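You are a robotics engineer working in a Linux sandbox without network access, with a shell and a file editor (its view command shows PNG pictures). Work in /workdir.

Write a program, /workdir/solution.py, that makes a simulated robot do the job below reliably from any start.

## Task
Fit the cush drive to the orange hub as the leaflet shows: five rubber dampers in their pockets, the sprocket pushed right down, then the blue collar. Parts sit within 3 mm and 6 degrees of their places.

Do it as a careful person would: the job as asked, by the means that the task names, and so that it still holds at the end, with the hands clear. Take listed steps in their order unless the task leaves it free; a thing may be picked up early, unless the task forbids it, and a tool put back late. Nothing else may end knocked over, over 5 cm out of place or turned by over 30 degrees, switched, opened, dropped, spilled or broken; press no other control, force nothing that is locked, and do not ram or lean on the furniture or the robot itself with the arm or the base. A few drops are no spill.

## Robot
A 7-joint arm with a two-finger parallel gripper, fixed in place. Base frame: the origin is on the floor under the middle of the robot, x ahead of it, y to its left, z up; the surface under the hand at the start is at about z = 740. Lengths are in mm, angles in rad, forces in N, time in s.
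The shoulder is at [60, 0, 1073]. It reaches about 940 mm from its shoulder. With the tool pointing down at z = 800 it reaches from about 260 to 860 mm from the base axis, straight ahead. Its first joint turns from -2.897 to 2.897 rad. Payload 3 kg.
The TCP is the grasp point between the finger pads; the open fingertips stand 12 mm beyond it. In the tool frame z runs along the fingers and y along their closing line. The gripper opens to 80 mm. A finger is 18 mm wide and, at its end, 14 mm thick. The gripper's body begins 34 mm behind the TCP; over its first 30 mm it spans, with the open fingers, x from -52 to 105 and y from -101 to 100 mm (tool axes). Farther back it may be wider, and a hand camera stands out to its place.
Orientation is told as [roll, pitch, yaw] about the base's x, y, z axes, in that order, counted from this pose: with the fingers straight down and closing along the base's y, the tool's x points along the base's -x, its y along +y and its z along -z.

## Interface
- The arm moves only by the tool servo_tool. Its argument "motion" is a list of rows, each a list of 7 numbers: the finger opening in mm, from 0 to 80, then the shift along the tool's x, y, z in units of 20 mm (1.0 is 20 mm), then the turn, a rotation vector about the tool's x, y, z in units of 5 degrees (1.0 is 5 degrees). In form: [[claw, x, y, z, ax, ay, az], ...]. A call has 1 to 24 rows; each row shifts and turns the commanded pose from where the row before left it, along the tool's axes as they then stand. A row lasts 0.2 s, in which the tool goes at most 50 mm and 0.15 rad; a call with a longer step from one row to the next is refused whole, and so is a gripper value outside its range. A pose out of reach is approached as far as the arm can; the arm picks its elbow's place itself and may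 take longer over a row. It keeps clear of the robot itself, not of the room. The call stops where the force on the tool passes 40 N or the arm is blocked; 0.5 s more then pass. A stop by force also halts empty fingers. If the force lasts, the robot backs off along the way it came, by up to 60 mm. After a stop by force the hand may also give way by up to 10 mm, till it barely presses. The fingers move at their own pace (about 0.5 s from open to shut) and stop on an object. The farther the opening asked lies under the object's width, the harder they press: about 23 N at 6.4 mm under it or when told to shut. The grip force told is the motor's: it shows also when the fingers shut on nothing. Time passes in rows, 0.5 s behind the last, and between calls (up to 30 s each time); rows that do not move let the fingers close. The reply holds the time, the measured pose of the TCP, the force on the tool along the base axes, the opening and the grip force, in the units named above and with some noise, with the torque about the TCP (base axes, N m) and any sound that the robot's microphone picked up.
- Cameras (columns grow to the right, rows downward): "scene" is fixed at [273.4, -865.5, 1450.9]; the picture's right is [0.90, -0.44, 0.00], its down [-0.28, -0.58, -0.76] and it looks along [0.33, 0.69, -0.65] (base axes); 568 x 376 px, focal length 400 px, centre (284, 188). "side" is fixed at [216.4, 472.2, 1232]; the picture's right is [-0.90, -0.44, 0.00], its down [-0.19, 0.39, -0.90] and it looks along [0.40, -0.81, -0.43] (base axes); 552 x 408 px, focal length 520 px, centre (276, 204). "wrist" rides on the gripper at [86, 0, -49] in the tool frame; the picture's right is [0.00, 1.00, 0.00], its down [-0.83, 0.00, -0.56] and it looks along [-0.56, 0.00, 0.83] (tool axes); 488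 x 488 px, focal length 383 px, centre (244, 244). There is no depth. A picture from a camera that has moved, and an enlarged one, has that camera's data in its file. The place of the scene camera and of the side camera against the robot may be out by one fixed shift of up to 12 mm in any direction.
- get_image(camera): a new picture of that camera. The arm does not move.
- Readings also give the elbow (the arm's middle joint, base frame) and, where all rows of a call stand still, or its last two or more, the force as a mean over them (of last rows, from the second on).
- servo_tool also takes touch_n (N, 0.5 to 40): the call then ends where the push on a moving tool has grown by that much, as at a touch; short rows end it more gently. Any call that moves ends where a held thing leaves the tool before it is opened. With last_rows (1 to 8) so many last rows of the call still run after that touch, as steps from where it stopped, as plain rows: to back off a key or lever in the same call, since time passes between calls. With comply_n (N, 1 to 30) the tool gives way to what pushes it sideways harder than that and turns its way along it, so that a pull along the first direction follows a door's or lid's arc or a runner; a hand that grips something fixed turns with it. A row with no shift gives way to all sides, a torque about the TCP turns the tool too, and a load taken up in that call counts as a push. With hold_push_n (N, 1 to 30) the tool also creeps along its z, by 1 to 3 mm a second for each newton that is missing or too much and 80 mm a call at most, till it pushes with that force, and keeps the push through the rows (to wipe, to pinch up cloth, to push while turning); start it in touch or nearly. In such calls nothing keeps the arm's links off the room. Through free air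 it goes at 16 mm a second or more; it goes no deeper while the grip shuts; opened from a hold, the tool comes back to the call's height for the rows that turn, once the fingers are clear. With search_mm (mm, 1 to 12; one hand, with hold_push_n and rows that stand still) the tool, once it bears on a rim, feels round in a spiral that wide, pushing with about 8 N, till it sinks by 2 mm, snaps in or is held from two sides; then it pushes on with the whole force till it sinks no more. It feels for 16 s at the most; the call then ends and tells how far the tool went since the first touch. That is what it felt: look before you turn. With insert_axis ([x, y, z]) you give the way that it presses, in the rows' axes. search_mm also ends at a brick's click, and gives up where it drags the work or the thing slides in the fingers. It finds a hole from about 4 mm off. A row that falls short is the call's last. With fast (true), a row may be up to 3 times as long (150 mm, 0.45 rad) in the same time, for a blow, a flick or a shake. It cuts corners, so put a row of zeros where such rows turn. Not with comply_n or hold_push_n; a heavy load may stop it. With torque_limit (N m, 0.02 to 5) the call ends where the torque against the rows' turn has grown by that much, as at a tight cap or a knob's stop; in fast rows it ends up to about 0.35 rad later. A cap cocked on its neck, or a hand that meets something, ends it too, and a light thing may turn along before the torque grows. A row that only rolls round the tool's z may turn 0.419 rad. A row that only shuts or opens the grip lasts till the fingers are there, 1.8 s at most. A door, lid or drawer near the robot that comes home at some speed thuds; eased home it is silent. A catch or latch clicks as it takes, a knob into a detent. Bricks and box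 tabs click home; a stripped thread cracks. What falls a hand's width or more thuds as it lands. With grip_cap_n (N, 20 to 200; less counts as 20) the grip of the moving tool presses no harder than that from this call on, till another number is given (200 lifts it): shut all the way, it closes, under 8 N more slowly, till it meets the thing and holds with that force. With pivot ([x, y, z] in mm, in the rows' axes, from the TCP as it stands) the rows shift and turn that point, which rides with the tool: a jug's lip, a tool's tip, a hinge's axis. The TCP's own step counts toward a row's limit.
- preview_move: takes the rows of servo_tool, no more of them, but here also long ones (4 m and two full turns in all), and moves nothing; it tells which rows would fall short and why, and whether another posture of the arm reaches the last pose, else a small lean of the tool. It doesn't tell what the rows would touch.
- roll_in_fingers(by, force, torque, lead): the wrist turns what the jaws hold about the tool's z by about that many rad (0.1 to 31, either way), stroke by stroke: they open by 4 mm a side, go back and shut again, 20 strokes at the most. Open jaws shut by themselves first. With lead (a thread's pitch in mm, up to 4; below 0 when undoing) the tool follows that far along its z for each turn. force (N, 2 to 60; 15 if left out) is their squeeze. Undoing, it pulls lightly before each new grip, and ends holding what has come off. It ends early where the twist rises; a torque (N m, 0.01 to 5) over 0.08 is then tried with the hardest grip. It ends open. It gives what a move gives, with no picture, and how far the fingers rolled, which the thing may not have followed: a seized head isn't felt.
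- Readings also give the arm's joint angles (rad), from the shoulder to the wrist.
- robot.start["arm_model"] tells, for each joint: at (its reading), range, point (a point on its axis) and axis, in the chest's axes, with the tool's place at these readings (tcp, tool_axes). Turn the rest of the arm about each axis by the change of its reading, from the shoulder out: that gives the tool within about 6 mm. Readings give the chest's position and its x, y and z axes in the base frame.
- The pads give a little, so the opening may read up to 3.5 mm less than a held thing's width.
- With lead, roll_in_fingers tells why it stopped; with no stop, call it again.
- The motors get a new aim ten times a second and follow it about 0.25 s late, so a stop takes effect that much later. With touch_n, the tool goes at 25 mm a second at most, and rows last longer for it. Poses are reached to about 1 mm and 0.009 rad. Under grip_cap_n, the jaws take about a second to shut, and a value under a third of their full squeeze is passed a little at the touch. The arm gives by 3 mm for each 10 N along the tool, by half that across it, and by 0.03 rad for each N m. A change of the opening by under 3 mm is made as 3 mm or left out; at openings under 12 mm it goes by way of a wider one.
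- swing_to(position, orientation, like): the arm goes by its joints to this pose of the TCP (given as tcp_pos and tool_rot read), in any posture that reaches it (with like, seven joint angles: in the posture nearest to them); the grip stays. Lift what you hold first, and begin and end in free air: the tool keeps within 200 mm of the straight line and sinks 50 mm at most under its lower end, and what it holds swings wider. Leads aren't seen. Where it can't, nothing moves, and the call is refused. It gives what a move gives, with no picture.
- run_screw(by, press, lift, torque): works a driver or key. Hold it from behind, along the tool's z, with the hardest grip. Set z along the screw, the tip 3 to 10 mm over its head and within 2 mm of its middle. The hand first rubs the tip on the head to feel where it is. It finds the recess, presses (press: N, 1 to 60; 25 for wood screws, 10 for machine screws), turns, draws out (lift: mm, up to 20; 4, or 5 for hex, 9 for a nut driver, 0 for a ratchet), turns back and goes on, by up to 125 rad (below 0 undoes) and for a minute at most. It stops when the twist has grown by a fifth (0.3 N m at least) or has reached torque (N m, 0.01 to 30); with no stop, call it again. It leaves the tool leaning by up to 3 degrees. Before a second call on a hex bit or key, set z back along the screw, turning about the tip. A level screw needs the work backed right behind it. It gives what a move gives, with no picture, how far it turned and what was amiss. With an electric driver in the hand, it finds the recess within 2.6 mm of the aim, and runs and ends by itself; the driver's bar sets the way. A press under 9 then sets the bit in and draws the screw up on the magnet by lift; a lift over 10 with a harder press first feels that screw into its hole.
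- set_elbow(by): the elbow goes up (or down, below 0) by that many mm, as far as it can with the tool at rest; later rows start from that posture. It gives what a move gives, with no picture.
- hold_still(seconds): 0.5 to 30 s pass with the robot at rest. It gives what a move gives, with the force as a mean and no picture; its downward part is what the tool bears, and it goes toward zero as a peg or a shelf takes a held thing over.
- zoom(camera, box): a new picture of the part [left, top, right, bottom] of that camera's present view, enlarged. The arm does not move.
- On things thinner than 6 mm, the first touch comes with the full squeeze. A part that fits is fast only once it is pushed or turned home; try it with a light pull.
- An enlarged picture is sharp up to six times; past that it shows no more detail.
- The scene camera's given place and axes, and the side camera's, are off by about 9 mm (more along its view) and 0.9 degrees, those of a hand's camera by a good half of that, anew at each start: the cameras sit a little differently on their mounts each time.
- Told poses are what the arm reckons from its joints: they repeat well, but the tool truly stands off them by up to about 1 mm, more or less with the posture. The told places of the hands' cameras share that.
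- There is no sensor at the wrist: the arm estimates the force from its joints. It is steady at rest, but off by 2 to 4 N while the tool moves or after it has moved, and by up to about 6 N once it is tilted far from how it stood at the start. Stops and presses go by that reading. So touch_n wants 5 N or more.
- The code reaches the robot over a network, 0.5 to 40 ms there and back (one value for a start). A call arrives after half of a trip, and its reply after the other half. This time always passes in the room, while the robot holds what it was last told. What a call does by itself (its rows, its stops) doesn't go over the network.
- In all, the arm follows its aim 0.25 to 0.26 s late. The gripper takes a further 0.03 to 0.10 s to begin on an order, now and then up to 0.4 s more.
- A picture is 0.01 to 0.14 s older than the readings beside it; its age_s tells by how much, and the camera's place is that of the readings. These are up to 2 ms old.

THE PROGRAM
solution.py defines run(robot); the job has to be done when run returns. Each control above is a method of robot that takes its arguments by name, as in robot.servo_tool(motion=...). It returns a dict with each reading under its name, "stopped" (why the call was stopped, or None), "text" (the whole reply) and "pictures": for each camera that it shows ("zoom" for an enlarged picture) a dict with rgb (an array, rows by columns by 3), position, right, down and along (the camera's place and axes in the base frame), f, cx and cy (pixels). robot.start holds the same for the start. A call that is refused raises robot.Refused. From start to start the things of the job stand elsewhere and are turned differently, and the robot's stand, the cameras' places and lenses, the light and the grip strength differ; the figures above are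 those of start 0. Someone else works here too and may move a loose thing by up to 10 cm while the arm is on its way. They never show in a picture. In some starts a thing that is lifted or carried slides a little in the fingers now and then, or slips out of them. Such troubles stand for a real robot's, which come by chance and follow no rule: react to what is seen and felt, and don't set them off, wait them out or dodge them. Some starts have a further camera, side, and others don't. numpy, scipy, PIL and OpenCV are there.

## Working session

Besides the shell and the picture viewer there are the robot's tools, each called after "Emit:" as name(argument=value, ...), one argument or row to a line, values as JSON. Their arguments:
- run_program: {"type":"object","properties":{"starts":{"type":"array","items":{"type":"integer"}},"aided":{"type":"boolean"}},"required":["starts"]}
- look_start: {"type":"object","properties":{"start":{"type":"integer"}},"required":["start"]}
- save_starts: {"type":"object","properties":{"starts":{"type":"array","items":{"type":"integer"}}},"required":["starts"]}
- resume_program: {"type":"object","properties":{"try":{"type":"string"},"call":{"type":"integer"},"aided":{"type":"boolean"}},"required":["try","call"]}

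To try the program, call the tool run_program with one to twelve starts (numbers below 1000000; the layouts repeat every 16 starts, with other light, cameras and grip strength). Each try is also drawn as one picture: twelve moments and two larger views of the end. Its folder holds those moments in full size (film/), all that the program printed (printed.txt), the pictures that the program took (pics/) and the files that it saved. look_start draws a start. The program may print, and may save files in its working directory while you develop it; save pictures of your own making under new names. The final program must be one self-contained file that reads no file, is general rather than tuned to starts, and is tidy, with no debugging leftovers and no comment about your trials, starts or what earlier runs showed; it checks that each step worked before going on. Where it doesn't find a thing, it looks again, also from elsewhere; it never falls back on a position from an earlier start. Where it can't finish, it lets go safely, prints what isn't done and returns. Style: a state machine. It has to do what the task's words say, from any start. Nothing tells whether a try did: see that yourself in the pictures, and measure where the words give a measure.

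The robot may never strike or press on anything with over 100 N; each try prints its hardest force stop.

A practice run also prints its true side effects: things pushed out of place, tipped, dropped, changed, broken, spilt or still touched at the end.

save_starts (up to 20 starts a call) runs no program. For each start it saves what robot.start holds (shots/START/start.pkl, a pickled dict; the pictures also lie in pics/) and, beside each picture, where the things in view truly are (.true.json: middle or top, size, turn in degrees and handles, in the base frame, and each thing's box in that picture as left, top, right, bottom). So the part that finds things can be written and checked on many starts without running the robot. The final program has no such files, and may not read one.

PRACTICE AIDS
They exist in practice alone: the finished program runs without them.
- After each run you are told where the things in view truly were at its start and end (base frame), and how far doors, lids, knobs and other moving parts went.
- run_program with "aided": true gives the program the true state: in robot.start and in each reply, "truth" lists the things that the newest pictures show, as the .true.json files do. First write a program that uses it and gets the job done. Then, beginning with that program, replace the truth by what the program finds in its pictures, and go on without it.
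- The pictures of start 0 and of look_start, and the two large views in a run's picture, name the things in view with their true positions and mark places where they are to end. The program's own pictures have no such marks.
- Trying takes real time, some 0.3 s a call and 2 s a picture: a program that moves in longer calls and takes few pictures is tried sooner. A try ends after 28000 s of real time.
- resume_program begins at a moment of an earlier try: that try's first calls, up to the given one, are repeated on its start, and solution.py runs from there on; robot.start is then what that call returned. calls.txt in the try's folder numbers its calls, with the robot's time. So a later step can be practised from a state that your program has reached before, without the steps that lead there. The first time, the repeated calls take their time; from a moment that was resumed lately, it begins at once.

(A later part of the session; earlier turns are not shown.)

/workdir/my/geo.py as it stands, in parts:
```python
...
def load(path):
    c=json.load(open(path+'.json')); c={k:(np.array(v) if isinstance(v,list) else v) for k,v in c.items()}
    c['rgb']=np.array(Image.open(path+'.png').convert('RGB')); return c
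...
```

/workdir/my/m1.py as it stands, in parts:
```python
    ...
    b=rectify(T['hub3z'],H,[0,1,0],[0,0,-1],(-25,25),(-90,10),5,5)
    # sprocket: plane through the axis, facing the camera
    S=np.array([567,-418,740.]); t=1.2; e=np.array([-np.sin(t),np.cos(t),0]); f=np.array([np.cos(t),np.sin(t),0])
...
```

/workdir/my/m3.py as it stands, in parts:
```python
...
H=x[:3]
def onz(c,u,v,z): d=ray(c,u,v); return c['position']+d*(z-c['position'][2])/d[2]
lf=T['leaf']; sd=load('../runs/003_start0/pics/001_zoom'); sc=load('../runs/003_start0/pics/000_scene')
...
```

```bash
mkdir -p /workdir/src; cd /workdir/src; cat > a_shapes.py <<'EOF'
"""Fits the cush drive to its hub: five dampers, the sprocket, then the collar.

The parts are found by fitting their known shapes to the hand camera's pictures.
Lengths are in mm, angles in rad, forces in N; a pose is a 4 x 4 matrix.
"""
import itertools
from dataclasses import dataclass
from functools import cached_property, lru_cache

import cv2
import numpy as np
from numpy.linalg import inv, norm
from scipy.ndimage import map_coordinates
from scipy.spatial import ConvexHull
from scipy.spatial.transform import Rotation

# ------------------------------------------------------------------ geometry

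TURN = 2 * np.pi
SECTOR = TURN / 5
UP = np.array([0.0, 0.0, 1.0])
FINGERS_DOWN = np.diag([-1.0, 1.0, -1.0, 1.0])


def pose(xyz=(0, 0, 0), yaw=0.0, pitch=0.0, roll=0.0):
    result = np.eye(4)
    result[:3, :3] = Rotation.from_euler("xyz", [roll, pitch, yaw]).as_matrix()
    result[:3, 3] = xyz
    return result


def placed(frame, points):
    return np.asarray(points, float) @ frame[:3, :3].T + frame[:3, 3]


def shifted(frame, by):
    result = frame.copy()
    result[:3, 3] += by
    return result


def raised(frame, height):
    return shifted(frame, height * UP)


def nudged(frame, twist, about=(0, 0, 0)):
    """The frame shifted by twist[:3] and turned by twist[3:] about a point of its own."""
    result = frame.copy()
    result[:3, :3] = cv2.Rodrigues(np.array(twist[3:], float))[0] @ frame[:3, :3]
    result[:3, 3] += placed(frame, about) - placed(result, about) + twist[:3]
    return result


def twist_between(start, end):
    turn = Rotation.from_matrix(end[:3, :3] @ start[:3, :3].T).as_rotvec()
    return np.r_[end[:3, 3] - start[:3, 3], turn]


def wrapped(angle):
    return (angle + np.pi) % TURN - np.pi


def heading(vector):
    return np.arctan2(vector[1], vector[0])


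def tilt_of(frame):
    return np.arccos(np.clip(frame[2, 2], -1, 1))


def unit(vectors):
    return vectors / (norm(vectors, axis=-1, keepdims=True) + 1e-12)


def circle(radius, z=0.0, angles=24, centre=(0, 0)):
    """Points on a level circle, at the given angles or at that many even steps."""
    if np.isscalar(angles):
        angles = np.arange(angles) * TURN / angles
    return np.stack([centre[0] + radius * np.cos(angles), centre[1] + radius * np.sin(angles),
                     np.full(len(angles), float(z))], 1)


class Solid:
    """A convex body."""

    def __init__(self, corners):
        self.corners = np.array(corners, float)
        self.low, self.high = self.corners.min(0), self.corners.max(0)

    @cached_property
    def planes(self):
        return np.unique(ConvexHull(self.corners).equations.round(5), axis=0)

    def distance(self, points, limit):
        """A lower bound of the distance to the nearest of the points, capped at limit."""
        near = points[((points > self.low - limit) & (points < self.high + limit)).all(1)]
        if not len(near):
            return limit
        return min(limit, (near @ self.planes[:, :3].T + self.planes[:, 3]).max(1).min())

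    def skin(self, spacing):
        """Points all over the surface, about that far apart."""
        points = []
        for triangle in self.corners[ConvexHull(self.corners).simplices]:
            count = int(norm(triangle - np.roll(triangle, 1, 0), axis=1).max() / spacing) + 1
            weights = [(i, j, count - i - j) for i in range(count + 1) for j in range(count + 1 - i)]
            points.append(np.array(weights) @ triangle / count)
        points = np.vstack([self.corners] + points)
        return points[np.unique(np.round(points / spacing), axis=0, return_index=True)[1]]


def block(xs, ys, zs):
    return Solid(list(itertools.product(xs, ys, zs)))


def drum(radius, low, high, centre=(0, 0), sides=24):
    return Solid(np.vstack([circle(radius, z, sides, centre) for z in (low, high)]))


def prism(profile, ys):
    return Solid([(x, y, z) for x, z in profile for y in ys])


# -------------------------------------------------------------------- shapes

# Colour weights that grow from the inside of an edge to its outside; EITHER takes any contrast.
BRIGHTER = np.array([0.5, 0.35, 0.15])
REDDER = np.array([0.7, 0.0, -0.7])
GOLDER = np.array([0.2, 0.6, -0.8])
EITHER = np.zeros(3)


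class Edges:
    """Points on a shape's edges, with the way out across each edge and its colour cue."""

    def __init__(self, points, outward, tangents, cue):
        self.points, self.outward, self.tangents = points, outward, tangents
        self.cues = np.broadcast_to(cue, points.shape)

    @classmethod
    def level(cls, points, outward, cue):
        outward = np.broadcast_to(outward, points.shape)
        return cls(points, outward, np.cross(UP, outward), cue)

    @classmethod
    def ring(cls, radius, z, angles, cue, centre=(0, 0)):
        return cls.level(circle(radius, z, angles, centre), circle(1, 0, angles), cue)

    @classmethod
    def joined(cls, pieces):
        return cls(*(np.vstack([getattr(piece, name) for piece in pieces])
                     for name in ("points", "outward", "tangents", "cues")))

    def only(self, keep):
        return Edges(self.points[keep], self.outward[keep], self.tangents[keep], self.cues[keep])

    def turned(self, yaw):
        frame = pose(yaw=yaw)
        return Edges(*(placed(frame, a) for a in (self.points, self.outward, self.tangents)), self.cues)


def outline(view, frame, solids, cue):
    """The edges along which these solids stand out from their background."""
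    eye = placed(inv(frame), view.eye)
    pieces = []
    for solid in solids:
        pixels = view.project(placed(frame, solid.corners))
        order = cv2.convexHull(pixels.astype(np.float32), returnPoints=False)[:, 0]
        closed = np.r_[order, order[0]]
        run = np.r_[0, np.cumsum(norm(np.diff(pixels[closed], axis=0), axis=1))]
        marks = (np.arange(70) + 0.5) * run[-1] / 70
        side = np.searchsorted(run, marks) - 1
        tangents = np.diff(solid.corners[closed], axis=0)[side]
        share = (marks - run[side]) / np.diff(run)[side]
        points = solid.corners[closed[side]] + share[:, None] * tangents
        outward = unit(np.cross(tangents, points - eye))
        outward *= np.sign(((points - solid.corners.mean(0)) * outward).sum(1))[:, None]
        others = [(frame, other) for other in solids if other is not solid]
        free = view.outside(others, placed(frame, points), 2)
        pieces.append(Edges(points, outward, unit(tangents), cue).only(free))
    return Edges.joined(pieces)


@dataclass(frozen=True)
class Grip:
    """Where the pads' middle goes on a part, and the headings that the hand may take there."""
    point: tuple
    yaws: tuple
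    width: float
    opening: float
    fits: bool


class Hub:
    """Origin: the middle of the top face; x runs along a rib."""
    middle = (0, 0, 0)
    height = 84.0
    pocket_depth = 20.0
    axle_height = 66.0
    axle = Solid(np.vstack([drum(10, 0, 61).corners, circle(7, axle_height)]))
    body = [drum(71.5, -25, 0), drum(79.5, -26, -21), drum(62, -72, -26)]

    def __init__(self):
        pocket = [Edges.ring(65.25, 0, np.linspace(-0.5, 0.5, 12), EITHER),
                  Edges.level(np.linspace((26.5, -12, 0), (26.5, 12, 0), 6), (1, 0, 0), EITHER)]
        for side in (-1, 1):
            rib = np.linspace((36, -3.08 * side, 0), (62, -3.08 * side, 0), 7)
            pocket.append(Edges.level(rib, (0, 1, 0), EITHER).turned(side * SECTOR / 2))
        self.pockets = Edges.joined([Edges.joined(pocket).turned((k + 0.5) * SECTOR) for k in range(5)])
        self.seam = Edges.ring(67.42, 0, 120, REDDER)
        self.flange = Edges.ring(79.0, -25.3, 120, -REDDER)

    def edges(self, view, frame):
        eye = placed(inv(frame), view.eye)
        facing = (unit(eye - self.flange.points) * self.flange.outward).sum(1) > 0.15
        edges = Edges.joined([self.pockets, self.seam, self.flange.only(facing)])
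        return edges.only(view.outside([(frame, self.axle)], placed(frame, edges.points), 4))


class Damper:
    """Origin: the middle of the underside; x points to the round outer face."""
    name, colour = "damper", "dark"
    middle = (0, 0, 14)
    height = 28.0
    cell = 1.5
    yaws = np.arange(36) * TURN / 36
    seat_radius = 46.0
    grips = (Grip((8.5, 0, 26), (0, np.pi), 70.4, 80, True),
             Grip((0, 0, 19), (np.pi / 2, -np.pi / 2), 38, 56, False))

    def __init__(self):
        lobe = np.vstack([self.section(z, inset)
                          for z, inset in ((0, 1.2), (3, 0), (26, 0), (28, 1.2))])
        self.solids = [Solid(lobe), Solid(lobe * (1, -1, 1)), block((-16, 16), (-5.8, 5.8), (0, 3))]
        self.coloured, self.uncoloured = self.solids, []

    def section(self, z, inset):
        inner, outer, rib, slot = 27 + inset, 64.9 - inset, 3.54 + inset, 4.52 + inset
        half = SECTOR / 2
        arc = np.linspace(half - np.arcsin(rib / outer), np.arcsin(slot / outer), 6)
        flat = [(inner, slot, z), (inner, (inner * np.sin(half) - rib) / np.cos(half), z)]
        return np.vstack([flat, circle(outer, z, arc)]) - (self.seat_radius, 0, 0)

    def edges(self, view, frame):
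        edges = outline(view, frame, self.solids, BRIGHTER)
        return edges.only(np.abs(edges.points[:, 1]) > 4.4)

    def seats(self, hub):
        seat = pose((self.seat_radius, 0, -Hub.pocket_depth))
        return [hub @ pose(yaw=(k + 0.5) * SECTOR) @ seat for k in range(5)]


class Sprocket:
    """Origin: on the axis, level with the vanes' lower ends; x points to a bolt."""
    name, colour = "sprocket", "gold"
    middle = (0, 0, 34)
    height = 56.0
    cell = 1.5
    yaws = np.arange(18) * SECTOR / 18
    seat_level = -16.0
    grips = (Grip((0, 0, 52), tuple(np.arange(20) * TURN / 20), 50, 62, True),)

    def __init__(self):
        bolts, holes = circle(47, 0, 5), circle(56.8, 0, (np.arange(10) + 0.5) * TURN / 10)
        self.boss = drum(25, 29, 56)
        self.solids = [drum(74, 24, 34), drum(62, 0, 24), self.boss]
        self.solids += [drum(6, 34, 40.5, bolt, 8) for bolt in bolts]
        self.coloured = [drum(70.5, 30, 34)]
        self.uncoloured = [self.boss, drum(36, 33.9, 34)]
        self.uncoloured += [drum(8.4, 34, 35, bolt) for bolt in bolts]
        self.uncoloured += [drum(5, 33.9, 34, hole) for hole in holes]
        self.top = Edges.joined([Edges.ring(15.95, 56, 40, -BRIGHTER), Edges.ring(21.4, 56, 50, BRIGHTER)])
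        self.face = Edges.joined([Edges.ring(8.4, 34.5, 16, GOLDER, bolt) for bolt in bolts]
                                 + [Edges.ring(5, 34.2, 12, EITHER, hole) for hole in holes])

    def edges(self, view, frame):
        seen = view.outside([(frame, self.boss)], placed(frame, self.face.points), 3)
        return Edges.joined([self.top, self.face.only(seen)])

    def seats(self, hub):
        return [hub @ pose((0, 0, self.seat_level), k * SECTOR) for k in range(5)]


class Collar:
    """Origin: the middle of the lower end."""
    name, colour = "collar", "blue"
    middle = (0, 0, 9)
    height = 18.0
    cell = 1.0
    yaws = (0.0,)
    seat_level = Sprocket.seat_level + Sprocket.height
    grips = (Grip((0, 0, 12), tuple(np.arange(24) * TURN / 24), 32, 52, True),)

    def __init__(self):
        rings = ((15.3, 0), (16, 0.7), (16, 17.3), (15.3, 18))
        self.solids = [Solid(np.vstack([circle(radius, z, 32) for radius, z in rings]))]
        self.coloured, self.uncoloured = self.solids, []

    def edges(self, view, frame):
        return outline(view, frame, self.solids, REDDER)

    def seats(self, hub):
        return [hub @ pose((0, 0, self.seat_level), k * TURN / 12) for k in range(12)]


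HUB, DAMPER, SPROCKET, COLLAR = Hub(), Damper(), Sprocket(), Collar()

# The jig's plate has its origin on the bench under the hub, the leaflet at the middle of its foot.
PLATE = [block((-81, 81), (-81, 81), (0, 12))] + [
    drum(7, 12, 19, corner, 8) for corner in itertools.product((-69, 69), repeat=2)]
LEAFLET = prism([(-3, 0), (143, 268), (195, 0)], (-213, 213))

PAD_MIDDLE = (0, 0, 3)
FINGERTIP = 12.0
HAND = [block((-20, 20), (-101, 101), (-110, -34)),
        block((-53, -28), (-16, 16), (-82, -44)),
        prism([(73, -62), (95, -49), (111, -70), (91, -84)], (-16, 16)),
        prism([(22, -87), (22, -100), (82, -78), (80, -68)], (-7, 7))]
WRIST = drum(90, -300, -110, sides=12)
HAND_SKIN = np.vstack([solid.skin(7) for solid in HAND] + [WRIST.skin(20)])
CAMERA_MOUNT = pose((86, 0, -49), pitch=-0.5975) @ pose(yaw=np.pi / 2)


def fingers(opening):
    tip = prism([(-9, -6), (9, -6), (9, 10), (7, 12), (-7, 12), (-9, 10)], (0, 14)).corners
    shank = np.vstack([block((-10, 10), (8, 14.5), (-6,)).corners,
                       block((-11.5, 11.5), (11, 26), (-34, -22)).corners])
    return [Solid((corners + (0, opening / 2, 0)) * (1, side, 1))
            for corners in (tip, shank) for side in (-1, 1)]


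@lru_cache(maxsize=None)
def hand_skin(opening):
    return np.vstack([HAND_SKIN] + [solid.skin(4) for solid in fingers(opening)])


@lru_cache(maxsize=None)
def part_skin(shape):
    return np.vstack([solid.skin(6) for solid in shape.solids])


def hand_pose(point, yaw, lean=0.0):
    """The tool with the pads' middle at the point, leaning by lean toward its camera's side."""
    frame = pose(point, yaw, -lean) @ FINGERS_DOWN
    return shifted(frame, -frame[:3, :3] @ PAD_MIDDLE)


@dataclass(eq=False)
class Part:
    shape: object
    frame: np.ndarray
    seen_from: float = 0.0

    @property
    def middle(self):
        return placed(self.frame, self.shape.middle)

    @property
    def bodies(self):
        return [(self.frame, solid) for solid in self.shape.solids]


EOF
cat > b_vision.py <<'EOF'
# -------------------------------------------------------------------- vision

class View:
    """A picture with its camera. A body is a pair of a frame and a solid."""

    def __init__(self, picture, tool=None, opening=None):
        self.rgb = cv2.GaussianBlur(picture["rgb"].astype(np.float32), (0, 0), 0.7)
        self.size = np.array(self.rgb.shape[1::-1])
        self.focal, self.centre = picture["f"], np.array([picture["cx"], picture["cy"]]) - 0.5
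        axes = np.stack([picture["right"], picture["down"], picture["along"]], 1)
        self.camera = pose(picture["position"])
        self.camera[:3, :3] = Rotation.from_matrix(axes).as_matrix()
        self.tool = tool
        self.fingers = [] if tool is None else [(tool, solid) for solid in fingers(opening)]

    @property
    def eye(self):
        return self.camera[:3, 3]

    def local(self, points):
        return (points - self.eye) @ self.camera[:3, :3]

    def pixels(self, local):
        return self.centre + self.focal * local[..., :2] / np.maximum(local[..., 2:], 1.0)

    def project(self, points):
        return self.pixels(self.local(points))

    def at_level(self, points, z):
        """Where the sight lines through the points cross that level."""
        rays = points - self.eye
        return self.eye + rays * (z - self.eye[2]) / np.minimum(rays[..., 2:], -1e-6)

    def point(self, pixel, z):
        ray = np.append((np.asarray(pixel) - self.centre) / self.focal, 1)
        return self.at_level(placed(self.camera, ray), z)

    def sample(self, image, points):
        """The image's values at these points of the room; zero outside the picture."""
        pixels = self.project(points)
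        return map_coordinates(image.astype(np.float32), [pixels[..., 1], pixels[..., 0]], order=1)

    def plan(self, image, middle, cells, cell):
        """The image as seen from above, on a level square of cells to each side of middle."""
        steps = np.arange(-cells, cells + 1) * cell
        x, y = np.meshgrid(steps, steps)
        return self.sample(image, np.stack([x, y, 0 * x], -1) + middle)

    def cover(self, bodies, grow=0):
        """The mask of the pixels that the bodies fill."""
        mask = np.zeros(self.rgb.shape[:2], np.uint8)
        for frame, solid in bodies:
            corners = self.local(placed(frame, solid.corners))
            front, back = corners[corners[:, 2] >= 10], corners[corners[:, 2] < 10]
            if len(front):
                share = (front[:, None, 2:] - 10) / (front[:, None, 2:] - back[:, 2:])
                cut = (front[:, None] + share * (back - front[:, None])).reshape(-1, 3)
                hull = cv2.convexHull(np.round(self.pixels(np.vstack([front, cut]))).astype(np.int32))
                cv2.fillConvexPoly(mask, hull, 1)
        return cv2.dilate(mask, np.ones((2 * grow + 1,) * 2, np.uint8)) > 0

    def outside(self, bodies, points, grow):
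        if not bodies:
            return np.ones(len(points), bool)
        return self.sample(self.cover(bodies, grow), points) < 0.5

    def clear(self, bodies=(), grow=3):
        """The mask of the pixels that neither the fingers nor these bodies fill."""
        mask = ~self.cover(self.fingers + list(bodies), grow)
        mask[:3] = mask[-3:] = mask[:, :3] = mask[:, -3:] = False
        return mask

    @cached_property
    def colours(self):
        """Masks of the colours that matter, balanced on the wood of the bench."""
        red, green, blue = np.moveaxis(np.log(self.rgb + 8), -1, 0)
        warm, yellow, light = red - green, green - blue, self.rgb.mean(2)
        woody = (abs(warm - 0.22) < 0.14) & (abs(yellow - 0.4) < 0.18) & (light > 60)
        if woody.mean() > 0.05:
            warm = warm + 0.22 - np.median(warm[woody])
            yellow = yellow + 0.38 - np.median(yellow[woody])
        light = light / (np.median(light[woody]) if woody.mean() > 0.05 else 120)
        gold = (yellow - 1.8 * warm > 0.2) & (yellow > 0.33)
        bluish = warm + yellow < -0.17
        return {"wood": (abs(warm - 0.25) < 0.12) & (abs(yellow - 0.43) < 0.17) & ~gold & (light > 0.4),
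                "orange": (warm > 0.4) & (yellow > 0.55) & (warm < yellow) & (light > 0.35),
                "gold": gold,
                "blue": bluish,
                "dark": ~bluish & (((yellow < 0.24) & (light < 0.72)) | ((yellow < 0.34) & (light < 0.36))),
                "grey": ~bluish & (yellow < 0.22) & (warm < 0.22),
                "white": ~bluish & (yellow < 0.22) & (warm < 0.17) & (light > 0.95)}

    def edge_profiles(self, frame, edges, window):
        """Pixels, outward normals, offsets along them and the contrast found at each offset."""
        pixels = self.project(placed(frame, edges.points))
        along = unit(self.project(placed(frame, edges.points + 0.1 * edges.tangents)) - pixels)
        out = self.project(placed(frame, edges.points + 0.1 * edges.outward)) - pixels
        normals = along[:, ::-1] * (1, -1)
        normals *= np.sign((normals * out).sum(1))[:, None]
        offsets = np.arange(-window - 1, window + 1.1, 0.5)
        lines = pixels[:, None] + offsets[:, None] * normals[:, None]
        colour = sum(cv2.remap(self.rgb, (lines + step * along[:, None]).astype(np.float32), None,
                               cv2.INTER_LINEAR, borderMode=cv2.BORDER_REPLICATE)
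                     for step in (-1.5, 0, 1.5)) / 3
        change = colour[:, 2:] - colour[:, :-2]
        contrast = np.where(edges.cues.any(1)[:, None], (change * edges.cues[:, None]).sum(2),
                            abs(change @ BRIGHTER))
        return pixels, normals, offsets[1:-1], contrast

    def match_edges(self, frame, edges, window):
        """The model points that have an edge within the window, its pixels and its normals."""
        pixels, normals, offsets, contrast = self.edge_profiles(frame, edges, window)
        peak = (contrast[:, 1:-1] >= contrast[:, :-2]) & (contrast[:, 1:-1] > contrast[:, 2:])
        merit = peak * np.minimum(contrast[:, 1:-1], 12) * (1 - 0.4 * abs(offsets[1:-1]) / window)
        best, row = merit.argmax(1) + 1, np.arange(len(pixels))
        before, at, after = (contrast[row, best + k] for k in (-1, 0, 1))
        offset = offsets[best] + 0.25 * (before - after) / np.minimum(before - 2 * at + after, -1e-6)
        found = (merit.max(1) > 0) & (at > 2)
        return edges.points[found], (pixels + offset[:, None] * normals)[found], normals[found]

    def misfit(self, frame, matches):
        points, pixels, normals = matches
        return ((self.project(placed(frame, points)) - pixels) * normals).sum(1)


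def solve(misfit, spread, start):
    """Robust least squares on misfits in pixels; each unknown is expected within its spread of zero."""
    values, prior = start, 1 / np.square(spread)
    for _ in range(5):
        errors = misfit(values)
        slopes = np.stack([misfit(values + 1e-5 * step) - errors for step in np.eye(len(values))], 1) / 1e-5
        weights = 1 / (1 + (errors / max(0.5, 2 * np.median(abs(errors)))) ** 2)
        values = values - np.linalg.solve(slopes.T @ (slopes * weights[:, None]) + np.diag(prior),
                                          slopes.T @ (weights * errors) + prior * values)
    return values


@dataclass
class Fit:
    frame: np.ndarray
    support: float = 0.0
    visible: float = 0.0
    matches: tuple = None


def refine(view, shape, start, spread, clear, windows=(6, 3, 2)):
    """Moves a shape from start till its edges lie on the picture's.

    support is the share of its unhidden edges that do, visible the share that is unhidden.
    """
    twist, fit = np.zeros(6), Fit(start)
    for window in windows:
        edges = shape.edges(view, fit.frame)
        shown = view.sample(clear, placed(fit.frame, edges.points)) > 0.5
        matches = view.match_edges(fit.frame, edges.only(shown), window) if shown.sum() > 15 else [()]
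        if len(matches[0]) < 12:
            return Fit(start)
        twist = solve(lambda t: view.misfit(nudged(start, t, shape.middle), matches), spread, twist)
        frame = nudged(start, twist, shape.middle)
        fit = Fit(frame, (abs(view.misfit(frame, matches)) < 0.8).sum() / shown.sum(), shown.mean(), matches)
    return fit


def blobs(mask, least):
    count, labels, stats, centres = cv2.connectedComponentsWithStats(mask.astype(np.uint8))
    return [(labels == k, centres[k]) for k in range(1, count) if stats[k, cv2.CC_STAT_AREA] >= least]


def hub_candidates(view, level):
    """Places at that level where a grey disc lies in an orange rim, the likeliest first."""
    orange, grey = view.colours["orange"], view.colours["grey"]
    drum_points = np.vstack([circle(71, -12, 36), circle(75, -22, 36)])
    found = []
    for _, pixel in blobs(cv2.morphologyEx(orange.astype(np.uint8), cv2.MORPH_CLOSE, np.ones((5, 5))), 60):
        steps = np.arange(-96, 97, 4.0)
        spots = view.point(pixel, level) + np.array([(x, y, 0) for x in steps for y in steps])
        near_side = drum_points[drum_points[:, :2] @ (view.eye - spots.mean(0))[:2] > 0]
        score = (view.sample(orange, spots[:, None] + near_side).mean(1)
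                 * view.sample(grey, spots[:, None] + circle(60)).mean(1))
        found.append((score.max(), spots[score.argmax()]))
    return [spot for score, spot in sorted(found, key=lambda item: -item[0]) if score > 0.4]


def fit_hub(view, near):
    """The hub in a close view, from a rough place and no idea of its heading."""
    clear, cells = view.clear(), 110
    redness = view.plan(view.rgb @ REDDER, near, cells, 1.0)
    radii = np.hypot(*np.mgrid[-72:73, -72:73])
    rim, top = abs(radii - 69.3) < 1.5, abs(radii - 64) < 2.5
    score = cv2.matchTemplate(redness, (rim / rim.sum() - top / top.sum()).astype(np.float32), cv2.TM_CCORR)
    middle = near + np.append(np.array(cv2.minMaxLoc(score)[3]) - (cells - 72), 0)
    yaws = np.arange(72) * SECTOR / 72
    contrast = [np.minimum(view.edge_profiles(pose(middle, yaw), HUB.pockets, 0.5)[3].max(1), 15).mean()
                for yaw in yaws]
    start = pose(middle, yaws[np.argmax(contrast)])
    return refine(view, HUB, start, (5, 5, 8, 0.01, 0.01, 0.05), clear, (4, 3, 2, 2))


def stencil(view, shape, frame, middle, cells):
    """The plan around middle that this shape's colour would fill."""
    image = np.zeros((2 * cells + 1,) * 2, np.uint8)
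    for solids, value in ((shape.coloured, 1), (shape.uncoloured, 0)):
        for solid in solids:
            corners = (view.at_level(placed(frame, solid.corners), middle[2]) - middle)[:, :2]
            hull = cv2.convexHull(np.round(8 * (corners / shape.cell + cells)).astype(np.int32))
            cv2.fillConvexPoly(image, hull, value, shift=3)
    return image


def best_stencil(view, shape, evidence, middle, frames):
    """Slides each of the frames about middle; gives the best score and the frame that has it."""
    size = int((norm(part_skin(shape) - shape.middle, axis=1).max() + 14) / shape.cell)
    plan = view.plan(evidence, middle, 2 * size, shape.cell)
    best = (-np.inf, None)
    for frame in frames:
        inside = stencil(view, shape, frame, middle, size)
        around = cv2.dilate(inside, np.ones((7, 7), np.uint8)) - inside
        score = cv2.matchTemplate(plan, (inside - 1.0 * around).astype(np.float32), cv2.TM_CCORR)
        _, top, _, cell = cv2.minMaxLoc(score / max(1, inside.sum() + around.sum()))
        if top > best[0]:
            best = (top, shifted(frame, np.append((np.array(cell) - size) * shape.cell, 0)))
    return best


def find_parts(view, shape, level, clear):
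    """The parts of this shape that stand at that level in the clear part of the view."""
    colour = view.colours[shape.colour] & clear
    left, parts = cv2.morphologyEx(colour.astype(np.uint8), cv2.MORPH_OPEN, np.ones((2, 2))) > 0, []
    queue = blobs(left, 25)
    while queue:
        blob, pixel = queue.pop()
        middle = view.point(pixel, level + shape.middle[2])
        distance = norm(middle - view.eye)
        if distance > 1100:
            continue
        foot = np.append(middle[:2], level)
        share = blob.sum() / max(1, view.cover([(pose(foot), solid) for solid in shape.coloured]).sum())
        if not 0.25 < share < 4:
            continue
        evidence = np.where(blob, 1.0, np.where(clear & ~colour, -1.0, 0.0))
        score, frame = best_stencil(view, shape, evidence, middle, [pose(foot, yaw) for yaw in shape.yaws])
        if score < 0.35:
            continue
        reach = max(3, round(3 * view.focal / distance))
        fit = refine(view, shape, frame, (4, 4, 1, 0.005, 0.005, 0.15), clear, (reach, reach / 2 + 1, 2, 2))
        if fit.support > 0.6 and fit.visible > 0.5:
            parts.append(Part(shape, fit.frame, distance))
            queue += blobs(blob & ~view.cover(parts[-1].bodies, 2), 25)
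    return parts


def find_leaflet(views, hub, level):
    """The leaflet's foot is a long white edge against the wood."""
    cell, cells, half = 4.0, 150, 58
    middle = np.append(hub[:2, 3], level)
    wood, paper = (np.mean([view.plan(view.colours[name] & view.clear(), middle, cells, cell)
                            for view in views], 0) for name in ("wood", "white"))
    evidence = ((paper - wood) / np.maximum(paper + wood, 0.1)).astype(np.float32)
    y, x = np.mgrid[-half:half + 1, -half:half + 1] * cell
    outward, best = heading(hub[:3, 3]), (0.45, None)
    for yaw in outward + np.arange(-1.3, 1.3, 0.03):
        ahead, across = x * np.cos(yaw) + y * np.sin(yaw), abs(y * np.cos(yaw) - x * np.sin(yaw))
        sheet = (ahead > 0) & (ahead < 12) & (across < 210)
        bench = (ahead > -12) & (ahead < 12) & (across < 228) & ~sheet
        kernel = 0.5 * (sheet / sheet.sum() - bench / bench.sum())
        _, top, _, spot = cv2.minMaxLoc(cv2.matchTemplate(evidence, kernel.astype(np.float32), cv2.TM_CCORR))
        if top > best[0]:
            best = (top, pose(middle + np.append((np.array(spot) - (cells - half)) * cell, 0), yaw))
    return best[1]


def find_plate(views, hub, level):
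    """The plate's sides follow one of the hub's ribs."""
    frames = [pose(np.append(hub[:2, 3], level), heading(hub[:3, 0]) + k * SECTOR) for k in range(5)]
    corners = np.array([(x, y, 12) for x in (-76, -58, 58, 76) for y in (-76, -58, 58, 76)])
    return max(frames, key=lambda frame: sum(view.sample(view.colours["blue"], placed(frame, corners)).sum()
                                             for view in views))


def calibrate(views, fits):
    """The hub's pose and the camera's mount that agree best with all the views."""
    first = pose(fits[0].frame[:3, 3], heading(fits[0].frame[:3, 0]))
    matches = []
    for fit in fits:
        ribs = np.round(wrapped(heading(fit.frame[:3, 0]) - heading(first[:3, 0])) / SECTOR)
        matches.append((placed(pose(yaw=ribs * SECTOR), fit.matches[0]), *fit.matches[1:]))

    def unpack(values):
        return nudged(first, np.r_[values[:3], 0, 0, values[3]]), nudged(CAMERA_MOUNT, values[4:10])

    def misfit(values):
        hub, mount = unpack(values)
        errors = []
        for view, match, play in zip(views, matches, values[10:].reshape(-1, 3)):
            view.camera = shifted(view.tool @ mount, play)
            errors.append(view.misfit(hub, match))
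        return np.concatenate(errors)

    spread = np.r_[[20] * 3, 0.1, [5] * 3, [0.012] * 3, [0.25] * 3 * len(views)]
    values = solve(misfit, spread, solve(misfit, spread, np.zeros(len(spread))))
    return *unpack(values), np.median(abs(misfit(values))) + abs(values[10:]).max()


EOF
cat > ../my/t_vis.py <<'EOF'
import sys,pickle,json,time
src=open('/workdir/src/a_shapes.py').read()+open('/workdir/src/b_vision.py').read()
exec(src)
from PIL import Image
np.set_printoptions(precision=2,suppress=True,linewidth=200)
for i in range(16):
    r=pickle.load(open(f'/workdir/shots/{i}/start.pkl','rb'))
    out=[]
    for cam in ('scene','side','wrist'):
        v=View(r['pictures'][cam]); out.append([c[:2].round().astype(int).tolist() for c in hub_candidates(v,824)])
    tool=pose(r['tcp_pos'],*r['tool_rot'][::-1])@FINGERS_DOWN
    v=View(r['pictures']['wrist'],tool,80); hub=pose(np.append(out[0][0],824)); t=time.time()
    lf=find_leaflet([View(r['pictures']['scene'])],hub,740); lw=find_leaflet([v],hub,740)
    print(i,out,[None if l is None else (l[:2,3].round().tolist(),int(np.degrees(heading(l[:3,0])))) for l in (lf,lw)])
    th=json.load(open(f'/workdir/shots/{i}/pics/000_wrist.true.json'))['things']
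    clear=v.clear([(hub,s) for s in HUB.body]+([] if lf is None else [(lf,LEAFLET)]))
    s=''
    for sh in (DAMPER,SPROCKET,COLLAR):
        for p in find_parts(v,sh,740,clear):
            b=min(th,key=lambda t:norm(np.array(t['centre'][:2])-p.middle[:2]))
            s+=' %s %.0f,%.0f'%(sh.name[0],norm(np.array(b['centre'][:2])-p.middle[:2]),np.degrees(wrapped(heading(p.frame[:3,0])-np.radians(b['yaw']))))
    print('      ',s,'| boxed',''.join(t['name'][0] for t in th if 'box' in t),'%.1fs'%(time.time()-t))
EOF
python3 ../my/t_vis.py
```

```text
0 [[[598, -251], [1401, 870]], [[594, -263]], []] [([846.0, -319.0], 0), ([854.0, -227.0], 0)]
        d 8,0 d 6,0 d 7,-0 d 7,1 d 7,-0 | boxed rrrrr 1.2s
1 [[[595, 139]], [[603, 131]], [[593, 145]]] [([831.0, 83.0], 0), ([827.0, 119.0], -1)]
        d 3,1 d 2,1 d 3,-0 d 4,0 d 4,0 | boxed rrrrrs 1.2s
2 [[[555, 426]], [[557, 419]], [[558, 414]]] [([719.0, 606.0], 31), None]
        d 462,-15 s 4,17 c 5,-102 | boxed rsa 1.1s
3 [[[596, -189]], [[605, -173]], [[603, -203]]] [([836.0, -153.0], 16), ([844.0, -173.0], 16)]
        d 9,-0 d 10,0 d 10,0 d 10,0 d 10,-0 c 10,124 | boxed rrrrrsa 1.1s
4 [[[613, -190]], [[601, -222]], []] [([829.0, -146.0], -4), ([797.0, -134.0], -4)]
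        d 6,-1 d 4,-1 d 2,-0 d 3,-0 | boxed rrrrr 0.9s
5 [[[561, 387]], [[534, 409]], []] [([761.0, 555.0], 54), None]
        c 7,-126 | boxed rsa 0.7s
6 [[[599, -74], [1380, -1176]], [[592, -120]], [[598, -93]]] [([839.0, -38.0], -2), ([843.0, -62.0], -2)]
        d 5,-1 d 6,1 s 9,19 c 10,93 | boxed rrrsa 0.7s
7 [[[617, -169]], [[599, -179]], [[590, -142]]] [([965.0, -389.0], 45), ([825.0, -1.0], -7)]
        d 16,1 d 12,0 d 13,1 d 10,0 d 13,-1 s 6,19 c 394,-174 | boxed rrrrrsa 0.7s
8 [[[632, 419]], [[665, 383], [2653, -252]], [[656, 382]]] [([720.0, 607.0], 55), ([808.0, 519.0], 53)]
        d 6,-1 d 5,0 d 4,-0 s 4,-126 c 10,-21 | boxed rrrrrsa 0.7s
9 [[[588, 311]], [[594, 326]], [[594, 317]]] [([816.0, 407.0], 51), ([848.0, 399.0], 51)]
        d 7,1 d 6,-1 s 4,-54 c 4,0 | boxed rrrrsa 0.7s
10 [[[223, 587]], [[213, 598]], [[264, 598]]] [([179.0, 787.0], 96), ([131.0, 795.0], 97)]
        d 16,1 d 11,-0 d 10,0 d 11,0 d 8,-0 s 18,18 c 37,107 | boxed rrrrrsa 0.7s
11 [[[642, 403], [520, 1942]], [[641, 348]], [[640, 346]]] [([850.0, 547.0], 28), ([846.0, 459.0], 29)]
        d 8,-1 d 7,-0 d 8,-0 d 6,0 d 7,0 | boxed rrrrrs 0.7s
12 [[[658, 118]], [[651, 78]], [[649, 96]]] [([918.0, 134.0], 14), ([910.0, 134.0], 14)]
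        d 13,-1 d 12,-0 d 13,0 d 12,0 s 9,89 | boxed rrrrrs 0.7s
13 [[[623, 284], [459, 1587]], [[635, 271], [2363, -258]], [[635, 266]]] [([755.0, 508.0], 56), ([767.0, 492.0], 56)]
        d 7,-0 d 8,1 d 7,0 d 8,0 d 7,0 | boxed rrrrrsa 0.8s
14 [[[603, 455]], [[595, 469]], [[593, 454]]] [([807.0, 503.0], 48), ([775.0, 523.0], 46)]
        d 7,-0 d 7,0 d 5,0 d 7,0 d 7,0 s 6,18 c 5,149 | boxed rrrrrsa 0.7sTraceback (most recent call last):
  File "/workdir/src/../my/t_vis.py", line 12, in <module>
    v=View(r['pictures']['wrist'],tool,80); hub=pose(np.append(out[0][0],824)); t=time.time()
                                                               ~~~~~~^^^
IndexError: list index out of range
```

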